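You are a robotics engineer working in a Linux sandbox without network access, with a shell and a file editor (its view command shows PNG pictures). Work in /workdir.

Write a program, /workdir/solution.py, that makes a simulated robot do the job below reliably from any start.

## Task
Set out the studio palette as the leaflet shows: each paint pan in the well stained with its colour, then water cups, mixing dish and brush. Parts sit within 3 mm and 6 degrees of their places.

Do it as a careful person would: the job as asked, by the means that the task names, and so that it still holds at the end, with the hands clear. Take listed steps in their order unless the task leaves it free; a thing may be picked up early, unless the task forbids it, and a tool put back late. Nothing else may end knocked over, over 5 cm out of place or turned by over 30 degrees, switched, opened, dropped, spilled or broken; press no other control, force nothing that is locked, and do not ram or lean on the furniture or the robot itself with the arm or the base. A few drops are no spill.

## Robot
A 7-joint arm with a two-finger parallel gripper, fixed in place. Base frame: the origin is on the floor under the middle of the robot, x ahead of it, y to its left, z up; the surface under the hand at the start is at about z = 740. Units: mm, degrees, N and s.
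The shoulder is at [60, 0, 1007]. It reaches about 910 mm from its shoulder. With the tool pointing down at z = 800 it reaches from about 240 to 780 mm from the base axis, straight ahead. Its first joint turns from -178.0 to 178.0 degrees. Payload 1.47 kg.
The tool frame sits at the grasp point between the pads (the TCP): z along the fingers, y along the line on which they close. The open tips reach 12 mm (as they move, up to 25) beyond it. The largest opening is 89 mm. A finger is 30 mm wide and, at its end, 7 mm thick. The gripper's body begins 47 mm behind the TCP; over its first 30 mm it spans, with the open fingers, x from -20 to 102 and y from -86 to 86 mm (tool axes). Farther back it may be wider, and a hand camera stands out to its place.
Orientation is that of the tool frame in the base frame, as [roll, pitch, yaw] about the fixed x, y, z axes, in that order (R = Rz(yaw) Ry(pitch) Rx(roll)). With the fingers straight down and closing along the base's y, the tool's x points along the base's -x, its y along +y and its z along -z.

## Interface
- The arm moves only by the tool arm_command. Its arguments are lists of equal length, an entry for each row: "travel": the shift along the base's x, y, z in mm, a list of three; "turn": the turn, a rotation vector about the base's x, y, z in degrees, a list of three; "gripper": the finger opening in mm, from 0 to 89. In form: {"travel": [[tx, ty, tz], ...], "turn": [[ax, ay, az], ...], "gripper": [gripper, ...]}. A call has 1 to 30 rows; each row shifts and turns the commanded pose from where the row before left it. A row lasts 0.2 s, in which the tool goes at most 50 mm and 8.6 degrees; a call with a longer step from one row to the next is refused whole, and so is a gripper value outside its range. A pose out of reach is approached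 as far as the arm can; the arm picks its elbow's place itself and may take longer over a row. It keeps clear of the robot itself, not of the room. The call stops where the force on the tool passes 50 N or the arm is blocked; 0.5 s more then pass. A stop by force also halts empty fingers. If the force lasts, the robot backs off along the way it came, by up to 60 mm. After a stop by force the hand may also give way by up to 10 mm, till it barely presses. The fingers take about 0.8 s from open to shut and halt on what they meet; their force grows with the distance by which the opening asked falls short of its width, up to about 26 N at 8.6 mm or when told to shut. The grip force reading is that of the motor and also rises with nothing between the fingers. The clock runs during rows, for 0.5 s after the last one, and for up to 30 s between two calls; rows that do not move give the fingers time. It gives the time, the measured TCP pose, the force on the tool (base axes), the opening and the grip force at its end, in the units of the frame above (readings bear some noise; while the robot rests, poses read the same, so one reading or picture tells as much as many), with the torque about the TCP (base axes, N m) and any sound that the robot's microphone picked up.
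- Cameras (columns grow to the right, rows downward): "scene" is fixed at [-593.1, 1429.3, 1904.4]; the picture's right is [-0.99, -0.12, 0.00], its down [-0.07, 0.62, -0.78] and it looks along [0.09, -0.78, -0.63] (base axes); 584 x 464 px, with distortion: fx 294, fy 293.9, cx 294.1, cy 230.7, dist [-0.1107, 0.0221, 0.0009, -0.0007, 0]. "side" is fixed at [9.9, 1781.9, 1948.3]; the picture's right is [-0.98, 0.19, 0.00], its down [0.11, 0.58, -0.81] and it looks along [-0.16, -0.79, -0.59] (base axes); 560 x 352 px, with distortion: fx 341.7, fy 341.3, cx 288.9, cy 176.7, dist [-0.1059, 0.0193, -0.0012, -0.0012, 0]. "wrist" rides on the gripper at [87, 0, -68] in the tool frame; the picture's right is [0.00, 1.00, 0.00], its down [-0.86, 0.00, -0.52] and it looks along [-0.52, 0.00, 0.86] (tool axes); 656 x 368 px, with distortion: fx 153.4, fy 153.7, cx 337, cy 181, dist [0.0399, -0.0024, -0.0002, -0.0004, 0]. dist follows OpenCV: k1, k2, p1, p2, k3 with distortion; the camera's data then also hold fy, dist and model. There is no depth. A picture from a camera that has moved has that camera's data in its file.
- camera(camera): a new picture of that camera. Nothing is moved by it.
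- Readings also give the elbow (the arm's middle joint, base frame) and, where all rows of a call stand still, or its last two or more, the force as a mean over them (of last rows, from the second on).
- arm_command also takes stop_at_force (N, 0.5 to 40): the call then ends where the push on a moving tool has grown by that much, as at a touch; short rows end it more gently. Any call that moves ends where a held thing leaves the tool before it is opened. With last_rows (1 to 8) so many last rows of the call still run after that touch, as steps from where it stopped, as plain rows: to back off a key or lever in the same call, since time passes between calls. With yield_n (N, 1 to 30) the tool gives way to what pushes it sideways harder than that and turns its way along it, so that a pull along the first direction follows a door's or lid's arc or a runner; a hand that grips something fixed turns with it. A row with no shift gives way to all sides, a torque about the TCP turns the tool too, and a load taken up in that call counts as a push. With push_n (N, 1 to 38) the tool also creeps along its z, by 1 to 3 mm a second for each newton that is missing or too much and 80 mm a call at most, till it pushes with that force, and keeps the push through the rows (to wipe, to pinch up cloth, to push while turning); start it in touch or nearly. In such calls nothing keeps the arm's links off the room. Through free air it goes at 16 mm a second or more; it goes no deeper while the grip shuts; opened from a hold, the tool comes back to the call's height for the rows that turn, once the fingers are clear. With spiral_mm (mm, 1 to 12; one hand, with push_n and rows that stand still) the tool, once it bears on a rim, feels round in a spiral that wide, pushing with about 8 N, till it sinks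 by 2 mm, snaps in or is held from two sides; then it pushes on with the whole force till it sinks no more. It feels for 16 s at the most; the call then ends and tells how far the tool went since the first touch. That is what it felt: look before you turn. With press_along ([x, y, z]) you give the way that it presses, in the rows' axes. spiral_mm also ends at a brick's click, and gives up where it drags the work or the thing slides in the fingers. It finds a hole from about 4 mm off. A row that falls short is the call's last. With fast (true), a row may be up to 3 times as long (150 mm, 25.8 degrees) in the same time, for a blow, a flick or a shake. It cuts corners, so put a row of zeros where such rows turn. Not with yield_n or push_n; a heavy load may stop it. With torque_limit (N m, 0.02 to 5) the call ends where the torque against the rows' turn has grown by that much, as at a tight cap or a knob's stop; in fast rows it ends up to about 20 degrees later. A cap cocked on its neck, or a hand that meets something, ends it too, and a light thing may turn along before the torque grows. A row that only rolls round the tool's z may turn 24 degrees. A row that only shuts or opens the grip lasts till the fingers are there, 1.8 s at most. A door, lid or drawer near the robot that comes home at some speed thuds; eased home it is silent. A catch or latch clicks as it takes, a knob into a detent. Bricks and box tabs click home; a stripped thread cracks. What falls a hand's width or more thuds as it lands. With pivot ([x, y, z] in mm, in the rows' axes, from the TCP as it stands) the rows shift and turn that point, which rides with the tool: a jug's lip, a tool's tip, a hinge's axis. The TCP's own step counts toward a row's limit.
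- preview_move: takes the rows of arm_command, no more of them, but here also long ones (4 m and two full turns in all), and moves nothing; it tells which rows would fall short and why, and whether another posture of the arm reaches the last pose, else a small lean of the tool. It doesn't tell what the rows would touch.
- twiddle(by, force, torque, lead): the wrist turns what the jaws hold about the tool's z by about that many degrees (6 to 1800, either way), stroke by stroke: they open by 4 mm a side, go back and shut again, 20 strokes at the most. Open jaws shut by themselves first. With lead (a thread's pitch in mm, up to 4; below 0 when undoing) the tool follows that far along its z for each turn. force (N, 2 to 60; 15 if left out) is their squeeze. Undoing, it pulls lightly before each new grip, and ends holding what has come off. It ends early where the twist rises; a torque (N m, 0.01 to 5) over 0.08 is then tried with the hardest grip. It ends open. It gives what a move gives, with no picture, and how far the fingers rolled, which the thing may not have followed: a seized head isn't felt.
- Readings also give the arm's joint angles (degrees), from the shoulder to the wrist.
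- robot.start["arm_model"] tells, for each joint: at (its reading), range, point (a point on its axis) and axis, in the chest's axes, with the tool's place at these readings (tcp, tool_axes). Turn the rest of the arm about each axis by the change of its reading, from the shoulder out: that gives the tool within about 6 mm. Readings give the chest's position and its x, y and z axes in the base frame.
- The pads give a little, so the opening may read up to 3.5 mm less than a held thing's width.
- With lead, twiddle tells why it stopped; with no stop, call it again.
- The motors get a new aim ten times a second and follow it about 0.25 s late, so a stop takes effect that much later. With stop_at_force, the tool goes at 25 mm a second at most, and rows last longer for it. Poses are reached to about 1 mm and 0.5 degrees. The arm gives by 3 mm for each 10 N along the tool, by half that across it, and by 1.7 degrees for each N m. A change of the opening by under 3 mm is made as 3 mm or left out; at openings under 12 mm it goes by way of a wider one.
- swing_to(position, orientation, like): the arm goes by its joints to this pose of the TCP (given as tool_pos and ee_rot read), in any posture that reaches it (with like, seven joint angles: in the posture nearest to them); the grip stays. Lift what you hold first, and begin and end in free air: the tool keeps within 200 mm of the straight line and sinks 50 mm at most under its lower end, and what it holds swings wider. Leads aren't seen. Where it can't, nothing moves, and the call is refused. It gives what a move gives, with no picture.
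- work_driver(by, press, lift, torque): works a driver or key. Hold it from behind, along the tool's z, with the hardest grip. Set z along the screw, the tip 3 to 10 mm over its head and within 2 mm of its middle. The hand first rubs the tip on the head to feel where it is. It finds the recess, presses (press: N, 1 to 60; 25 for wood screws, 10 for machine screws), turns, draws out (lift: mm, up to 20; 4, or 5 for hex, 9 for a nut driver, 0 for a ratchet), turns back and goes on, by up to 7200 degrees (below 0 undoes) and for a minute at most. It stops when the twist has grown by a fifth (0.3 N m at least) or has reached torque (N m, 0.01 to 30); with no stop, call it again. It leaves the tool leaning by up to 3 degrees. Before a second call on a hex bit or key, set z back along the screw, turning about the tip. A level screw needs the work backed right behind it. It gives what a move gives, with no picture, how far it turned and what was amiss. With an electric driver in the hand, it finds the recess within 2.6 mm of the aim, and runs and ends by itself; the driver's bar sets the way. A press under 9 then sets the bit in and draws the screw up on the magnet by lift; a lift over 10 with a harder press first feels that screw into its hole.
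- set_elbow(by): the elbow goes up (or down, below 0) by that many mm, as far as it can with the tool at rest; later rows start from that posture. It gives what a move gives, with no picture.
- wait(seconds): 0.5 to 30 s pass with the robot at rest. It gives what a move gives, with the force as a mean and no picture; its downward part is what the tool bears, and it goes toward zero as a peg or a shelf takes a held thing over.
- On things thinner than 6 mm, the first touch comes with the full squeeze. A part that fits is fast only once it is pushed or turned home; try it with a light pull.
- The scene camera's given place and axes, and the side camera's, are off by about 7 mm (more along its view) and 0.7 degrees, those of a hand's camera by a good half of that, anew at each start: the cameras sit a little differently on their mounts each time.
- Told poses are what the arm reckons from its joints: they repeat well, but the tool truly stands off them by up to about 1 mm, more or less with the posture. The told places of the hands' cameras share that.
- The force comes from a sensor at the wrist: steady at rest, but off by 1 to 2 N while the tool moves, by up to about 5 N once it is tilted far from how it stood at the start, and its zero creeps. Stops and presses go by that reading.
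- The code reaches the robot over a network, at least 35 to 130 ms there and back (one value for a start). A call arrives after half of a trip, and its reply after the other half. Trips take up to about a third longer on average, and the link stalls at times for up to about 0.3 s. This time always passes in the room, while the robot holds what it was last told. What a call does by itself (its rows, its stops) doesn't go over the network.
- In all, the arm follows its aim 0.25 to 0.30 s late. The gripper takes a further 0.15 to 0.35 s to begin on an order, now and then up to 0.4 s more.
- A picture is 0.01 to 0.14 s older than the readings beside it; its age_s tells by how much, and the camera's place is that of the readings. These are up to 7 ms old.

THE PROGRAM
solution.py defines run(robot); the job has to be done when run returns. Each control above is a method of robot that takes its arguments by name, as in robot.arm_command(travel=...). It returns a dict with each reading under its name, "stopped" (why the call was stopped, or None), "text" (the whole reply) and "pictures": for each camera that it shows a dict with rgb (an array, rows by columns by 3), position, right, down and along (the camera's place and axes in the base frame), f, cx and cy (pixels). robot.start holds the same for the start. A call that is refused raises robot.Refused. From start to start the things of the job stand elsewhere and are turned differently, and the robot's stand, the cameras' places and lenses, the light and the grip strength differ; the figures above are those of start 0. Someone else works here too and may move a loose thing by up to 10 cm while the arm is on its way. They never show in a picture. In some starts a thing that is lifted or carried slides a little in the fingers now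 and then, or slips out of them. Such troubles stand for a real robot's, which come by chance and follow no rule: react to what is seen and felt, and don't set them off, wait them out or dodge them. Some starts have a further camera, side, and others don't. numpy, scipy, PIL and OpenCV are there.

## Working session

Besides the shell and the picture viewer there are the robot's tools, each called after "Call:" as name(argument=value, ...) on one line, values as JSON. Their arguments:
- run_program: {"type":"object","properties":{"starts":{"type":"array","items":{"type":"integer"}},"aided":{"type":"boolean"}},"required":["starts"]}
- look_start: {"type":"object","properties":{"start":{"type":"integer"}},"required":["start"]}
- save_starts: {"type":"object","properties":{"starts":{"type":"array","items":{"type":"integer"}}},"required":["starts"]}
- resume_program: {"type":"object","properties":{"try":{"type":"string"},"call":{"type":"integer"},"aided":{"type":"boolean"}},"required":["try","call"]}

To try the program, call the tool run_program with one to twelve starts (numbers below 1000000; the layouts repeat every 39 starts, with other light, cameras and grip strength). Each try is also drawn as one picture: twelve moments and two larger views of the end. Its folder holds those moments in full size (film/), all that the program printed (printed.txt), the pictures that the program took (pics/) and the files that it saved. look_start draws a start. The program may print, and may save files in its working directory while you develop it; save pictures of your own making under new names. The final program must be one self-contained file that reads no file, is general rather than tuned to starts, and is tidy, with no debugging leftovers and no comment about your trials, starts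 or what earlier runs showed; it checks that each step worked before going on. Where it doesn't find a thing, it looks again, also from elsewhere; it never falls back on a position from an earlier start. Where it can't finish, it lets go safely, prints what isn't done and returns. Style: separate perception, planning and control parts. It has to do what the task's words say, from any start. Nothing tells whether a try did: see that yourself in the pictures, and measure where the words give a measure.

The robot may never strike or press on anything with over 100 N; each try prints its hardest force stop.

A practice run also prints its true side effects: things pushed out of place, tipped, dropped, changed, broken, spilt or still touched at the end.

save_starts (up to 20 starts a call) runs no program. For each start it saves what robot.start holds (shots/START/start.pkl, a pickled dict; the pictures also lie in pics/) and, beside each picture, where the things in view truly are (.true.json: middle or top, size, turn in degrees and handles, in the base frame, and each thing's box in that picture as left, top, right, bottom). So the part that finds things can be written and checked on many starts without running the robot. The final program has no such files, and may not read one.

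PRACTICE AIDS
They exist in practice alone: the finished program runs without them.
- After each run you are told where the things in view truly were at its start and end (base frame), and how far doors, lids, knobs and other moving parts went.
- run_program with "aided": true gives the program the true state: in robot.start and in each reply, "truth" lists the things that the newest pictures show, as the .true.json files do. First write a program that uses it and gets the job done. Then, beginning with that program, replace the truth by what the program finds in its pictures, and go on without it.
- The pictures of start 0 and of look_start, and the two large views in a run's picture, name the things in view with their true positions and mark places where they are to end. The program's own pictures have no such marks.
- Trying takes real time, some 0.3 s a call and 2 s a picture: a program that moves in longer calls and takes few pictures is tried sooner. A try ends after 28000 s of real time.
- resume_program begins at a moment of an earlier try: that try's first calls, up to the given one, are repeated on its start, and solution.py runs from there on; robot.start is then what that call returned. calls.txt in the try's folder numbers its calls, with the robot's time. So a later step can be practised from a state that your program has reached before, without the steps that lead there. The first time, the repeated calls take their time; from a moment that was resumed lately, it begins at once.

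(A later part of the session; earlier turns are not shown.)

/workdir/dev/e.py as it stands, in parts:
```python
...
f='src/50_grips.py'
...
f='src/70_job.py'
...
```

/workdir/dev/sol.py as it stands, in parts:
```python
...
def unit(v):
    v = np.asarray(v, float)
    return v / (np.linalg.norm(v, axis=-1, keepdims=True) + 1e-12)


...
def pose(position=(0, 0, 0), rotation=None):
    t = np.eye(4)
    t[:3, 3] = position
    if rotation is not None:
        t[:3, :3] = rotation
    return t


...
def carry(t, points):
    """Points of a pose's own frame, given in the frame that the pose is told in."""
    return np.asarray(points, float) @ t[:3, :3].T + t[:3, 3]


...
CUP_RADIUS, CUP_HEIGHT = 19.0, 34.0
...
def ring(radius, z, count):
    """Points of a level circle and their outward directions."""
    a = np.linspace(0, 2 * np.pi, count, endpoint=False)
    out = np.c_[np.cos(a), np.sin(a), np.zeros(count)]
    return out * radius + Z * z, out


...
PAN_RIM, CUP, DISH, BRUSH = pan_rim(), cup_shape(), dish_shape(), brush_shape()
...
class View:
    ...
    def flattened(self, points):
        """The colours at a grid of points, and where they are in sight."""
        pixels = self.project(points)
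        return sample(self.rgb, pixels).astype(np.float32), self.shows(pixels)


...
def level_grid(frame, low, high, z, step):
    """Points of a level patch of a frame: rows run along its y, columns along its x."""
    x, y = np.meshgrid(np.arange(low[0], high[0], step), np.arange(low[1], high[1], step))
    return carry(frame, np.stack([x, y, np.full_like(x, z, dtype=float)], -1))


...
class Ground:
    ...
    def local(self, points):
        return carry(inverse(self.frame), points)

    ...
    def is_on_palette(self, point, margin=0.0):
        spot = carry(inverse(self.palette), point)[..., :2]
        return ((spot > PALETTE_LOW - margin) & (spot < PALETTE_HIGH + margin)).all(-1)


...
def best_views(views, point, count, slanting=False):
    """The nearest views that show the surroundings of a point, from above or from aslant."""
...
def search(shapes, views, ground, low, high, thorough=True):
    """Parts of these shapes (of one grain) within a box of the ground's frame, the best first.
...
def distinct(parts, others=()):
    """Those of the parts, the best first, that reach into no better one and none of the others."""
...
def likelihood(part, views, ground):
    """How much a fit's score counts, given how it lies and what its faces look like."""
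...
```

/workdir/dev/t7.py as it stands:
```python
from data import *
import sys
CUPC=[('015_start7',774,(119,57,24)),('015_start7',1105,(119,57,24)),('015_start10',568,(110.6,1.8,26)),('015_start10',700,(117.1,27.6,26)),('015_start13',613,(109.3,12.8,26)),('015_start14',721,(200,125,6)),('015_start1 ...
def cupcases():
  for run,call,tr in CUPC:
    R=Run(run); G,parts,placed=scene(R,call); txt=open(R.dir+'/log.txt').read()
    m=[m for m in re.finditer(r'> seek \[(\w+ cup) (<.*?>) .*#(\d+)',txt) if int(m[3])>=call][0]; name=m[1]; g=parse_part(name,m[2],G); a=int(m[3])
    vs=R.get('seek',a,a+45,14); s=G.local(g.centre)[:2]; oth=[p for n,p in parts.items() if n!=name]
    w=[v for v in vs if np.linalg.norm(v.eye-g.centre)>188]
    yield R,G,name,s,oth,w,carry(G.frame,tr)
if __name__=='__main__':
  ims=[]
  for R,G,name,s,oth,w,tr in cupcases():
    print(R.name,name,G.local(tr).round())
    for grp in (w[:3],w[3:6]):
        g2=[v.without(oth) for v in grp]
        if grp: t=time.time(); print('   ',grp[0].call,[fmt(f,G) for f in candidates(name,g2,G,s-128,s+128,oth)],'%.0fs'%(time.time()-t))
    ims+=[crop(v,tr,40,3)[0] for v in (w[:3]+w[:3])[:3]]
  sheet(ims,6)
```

View /workdir/view/a.png

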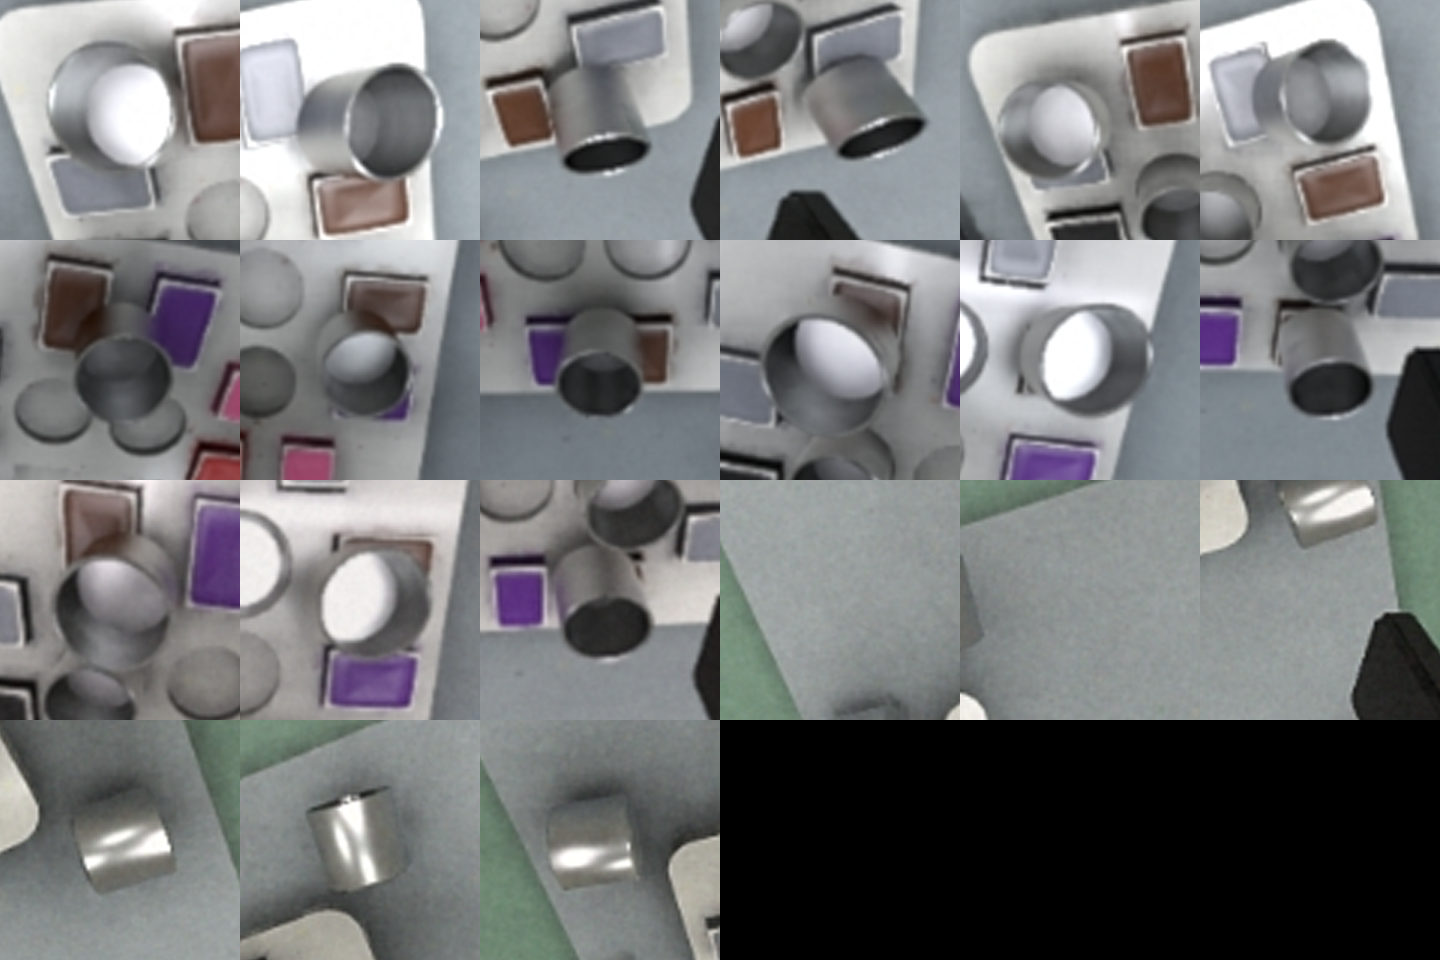

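```bash
cd /workdir/dev; export OMP_NUM_THREADS=1; cat > t8.py <<'E'
from t7 import *
def steel_share(cup, views, ground):
    wall = np.vstack([ring(CUP_RADIUS, z, 24)[0] for z in (-11, -4, 4, 11)])
    points, out = carry(cup.pose, wall), unit(wall * (1, 1, 0)) @ cup.pose[:3, :3].T
    around = level_grid(pose(cup.centre * (1, 1, 0)), (-70, -70), (71, 71), ground.palette[2, 3], 7)
    steel = []
    for view in best_views(views, cup.centre, 4, True):
        colours, seen = view.flattened(around)
        white = colours[seen & ground.is_on_palette(around, -3)].mean(-1)
        white = np.percentile(white, 65) if len(white) > 30 else np.inf
        colours, seen = view.flattened(points[None])
        colours = colours[seen & ((unit(view.eye - points) * out).sum(1) > 0.25)] / ground.cast
        steel += list((colours.mean(1) < 0.8 * white) & (np.ptp(colours, axis=1) < 12 + 0.25 * colours.max(1)))
    return np.mean(steel) if len(steel) > 10 else 0.7
for R,G,name,s,oth,w,tr in cupcases():
    print(R.name,name,G.local(tr).round())
    for grp in (w[:3],w[3:6]):
        fits=[f for f in search([CUP],grp,G,s-128,s+128) if f.score>0.18]
        sh=[steel_share(f,grp,G) for f in fits]; sc=[f.score*np.interp(x,(0.5,0.85),(0.3,1))*likelihood(f,grp,G) for f,x in zip(fits,sh)]
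        o=np.argsort(sc)[::-1]; d=distinct([fits[i] for i in o],oth)[:4]
        print('   ',len(fits),['%s t%.0f s%.2f st%.2f =%.2f'%(G.local(f.centre).round(),f.tilt,f.score,sh[fits.index(f)],sc[fits.index(f)]) for f in d])
E
time python3 t8.py
```

```text
015_start7 first cup [119.  57.  24.]
    68 ['[119.  55.  22.] t22 s0.32 st0.86 =0.32', '[ -3. 109.  30.] t115 s0.25 st0.88 =0.25', '[-37. 114.  22.] t68 s0.20 st0.90 =0.20', '[ 38. 122.  10.] t49 s0.20 st0.99 =0.20']
    73 ['[92. 54. 28.] t88 s0.28 st0.89 =0.28', '[-27.  65.  24.] t106 s0.24 st0.79 =0.21', '[ -8. 100.  27.] t90 s0.19 st0.88 =0.19', '[-47. 112.  18.] t92 s0.19 st0.94 =0.19']
015_start7 second cup [119.  57.  24.]
    54 ['[116.  67.  23.] t27 s0.28 st0.70 =0.20', '[ 19. 113.  23.] t112 s0.21 st0.75 =0.17', '[48. 63. 37.] t105 s0.31 st0.32 =0.11', '[ 4. 62. 29.] t76 s0.30 st0.15 =0.09']
    65 ['[-11. 112.  23.] t114 s0.23 st0.85 =0.22', '[ 32. 130.  11.] t49 s0.18 st0.79 =0.16', '[115.  67.  23.] t27 s0.29 st0.61 =0.15', '[-5. 71. 29.] t108 s0.33 st0.10 =0.10']
015_start10 first cup [111.   2.  26.]
    57 ['[110.   2.  26.] t1 s0.31 st0.93 =0.31', '[-40. 115.  12.] t113 s0.20 st0.89 =0.20', '[ 55. 116.  12.] t47 s0.21 st0.81 =0.19', '[38. 69. 27.] t91 s0.33 st0.40 =0.12']
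    48 ['[110.   2.  26.] t2 s0.27 st0.98 =0.27', '[ 25. 119.   9.] t108 s0.20 st0.99 =0.20', '[ 57. 102.  28.] t105 s0.19 st0.75 =0.15', '[-37. 121.  14.] t89 s0.25 st0.96 =0.15']
015_start10 second cup [117.  28.  26.]
    58 ['[   1. -139.   24.] t114 s0.25 st1.00 =0.25', '[116.  28.  27.] t3 s0.25 st0.68 =0.16', '[ -1. 102.  24.] t44 s0.18 st0.68 =0.12', '[39. 60. 30.] t75 s0.30 st0.34 =0.10']
    54 ['[116.  28.  26.] t4 s0.25 st0.84 =0.25', '[36. 82. 33.] t107 s0.23 st0.66 =0.14', '[-38.  65.  30.] t85 s0.39 st0.05 =0.12', '[-0. 65. 29.] t84 s0.36 st0.13 =0.11']
015_start13 second cup [109.  13.  26.]
    50 ['[ 13. 109.  20.] t42 s0.29 st0.83 =0.27', '[-33. 109.  18.] t42 s0.23 st0.83 =0.22', '[-55. -61.  30.] t72 s0.42 st0.14 =0.13', '[-38.  63.  32.] t110 s0.39 st0.19 =0.12']
    81 ['[111.  12.  25.] t0 s0.43 st0.90 =0.43', '[ 12. 100.  28.] t44 s0.32 st0.78 =0.28', '[-49.  77.  33.] t108 s0.20 st0.83 =0.19', '[82. -9. 25.] t91 s0.20 st0.72 =0.15']
015_start14 first cup [200. 125.   6.]
    63 ['[ 63. 156.   6.] t91 s0.28 st0.95 =0.25', '[ 48. 121.  13.] t74 s0.24 st0.93 =0.24', '[138. 136.   7.] t94 s0.30 st0.65 =0.18', '[10. 73. 32.] t78 s0.39 st0.15 =0.12']
    58 ['[ 60. 127.   8.] t71 s0.27 st0.89 =0.27', '[ 62. 157.  11.] t86 s0.30 st0.96 =0.27', '[146. 136.   8.] t97 s0.26 st0.68 =0.17', '[ 24. 123.   9.] t77 s0.26 st0.78 =0.13']
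015_start14 second cup [168. 128.   6.]
    44 ['[169. 129.   7.] t89 s0.36 st0.70 =0.25', '[ 43. 155.   6.] t90 s0.24 st0.97 =0.25', '[ 77. 124.  12.] t73 s0.25 st0.84 =0.24', '[58. 79. 27.] t70 s0.29 st0.62 =0.16']
    39 ['[ 73. 158.   8.] t93 s0.18 st0.85 =0.18', '[169. 127.   5.] t96 s0.27 st0.78 =0.18', '[ 49. 122.  10.] t65 s0.27 st0.58 =0.13', '[116.  -7.  35.] t105 s0.35 st0.22 =0.11']
real	1m9.148s
user	1m7.650s
sys	0m1.648s
```

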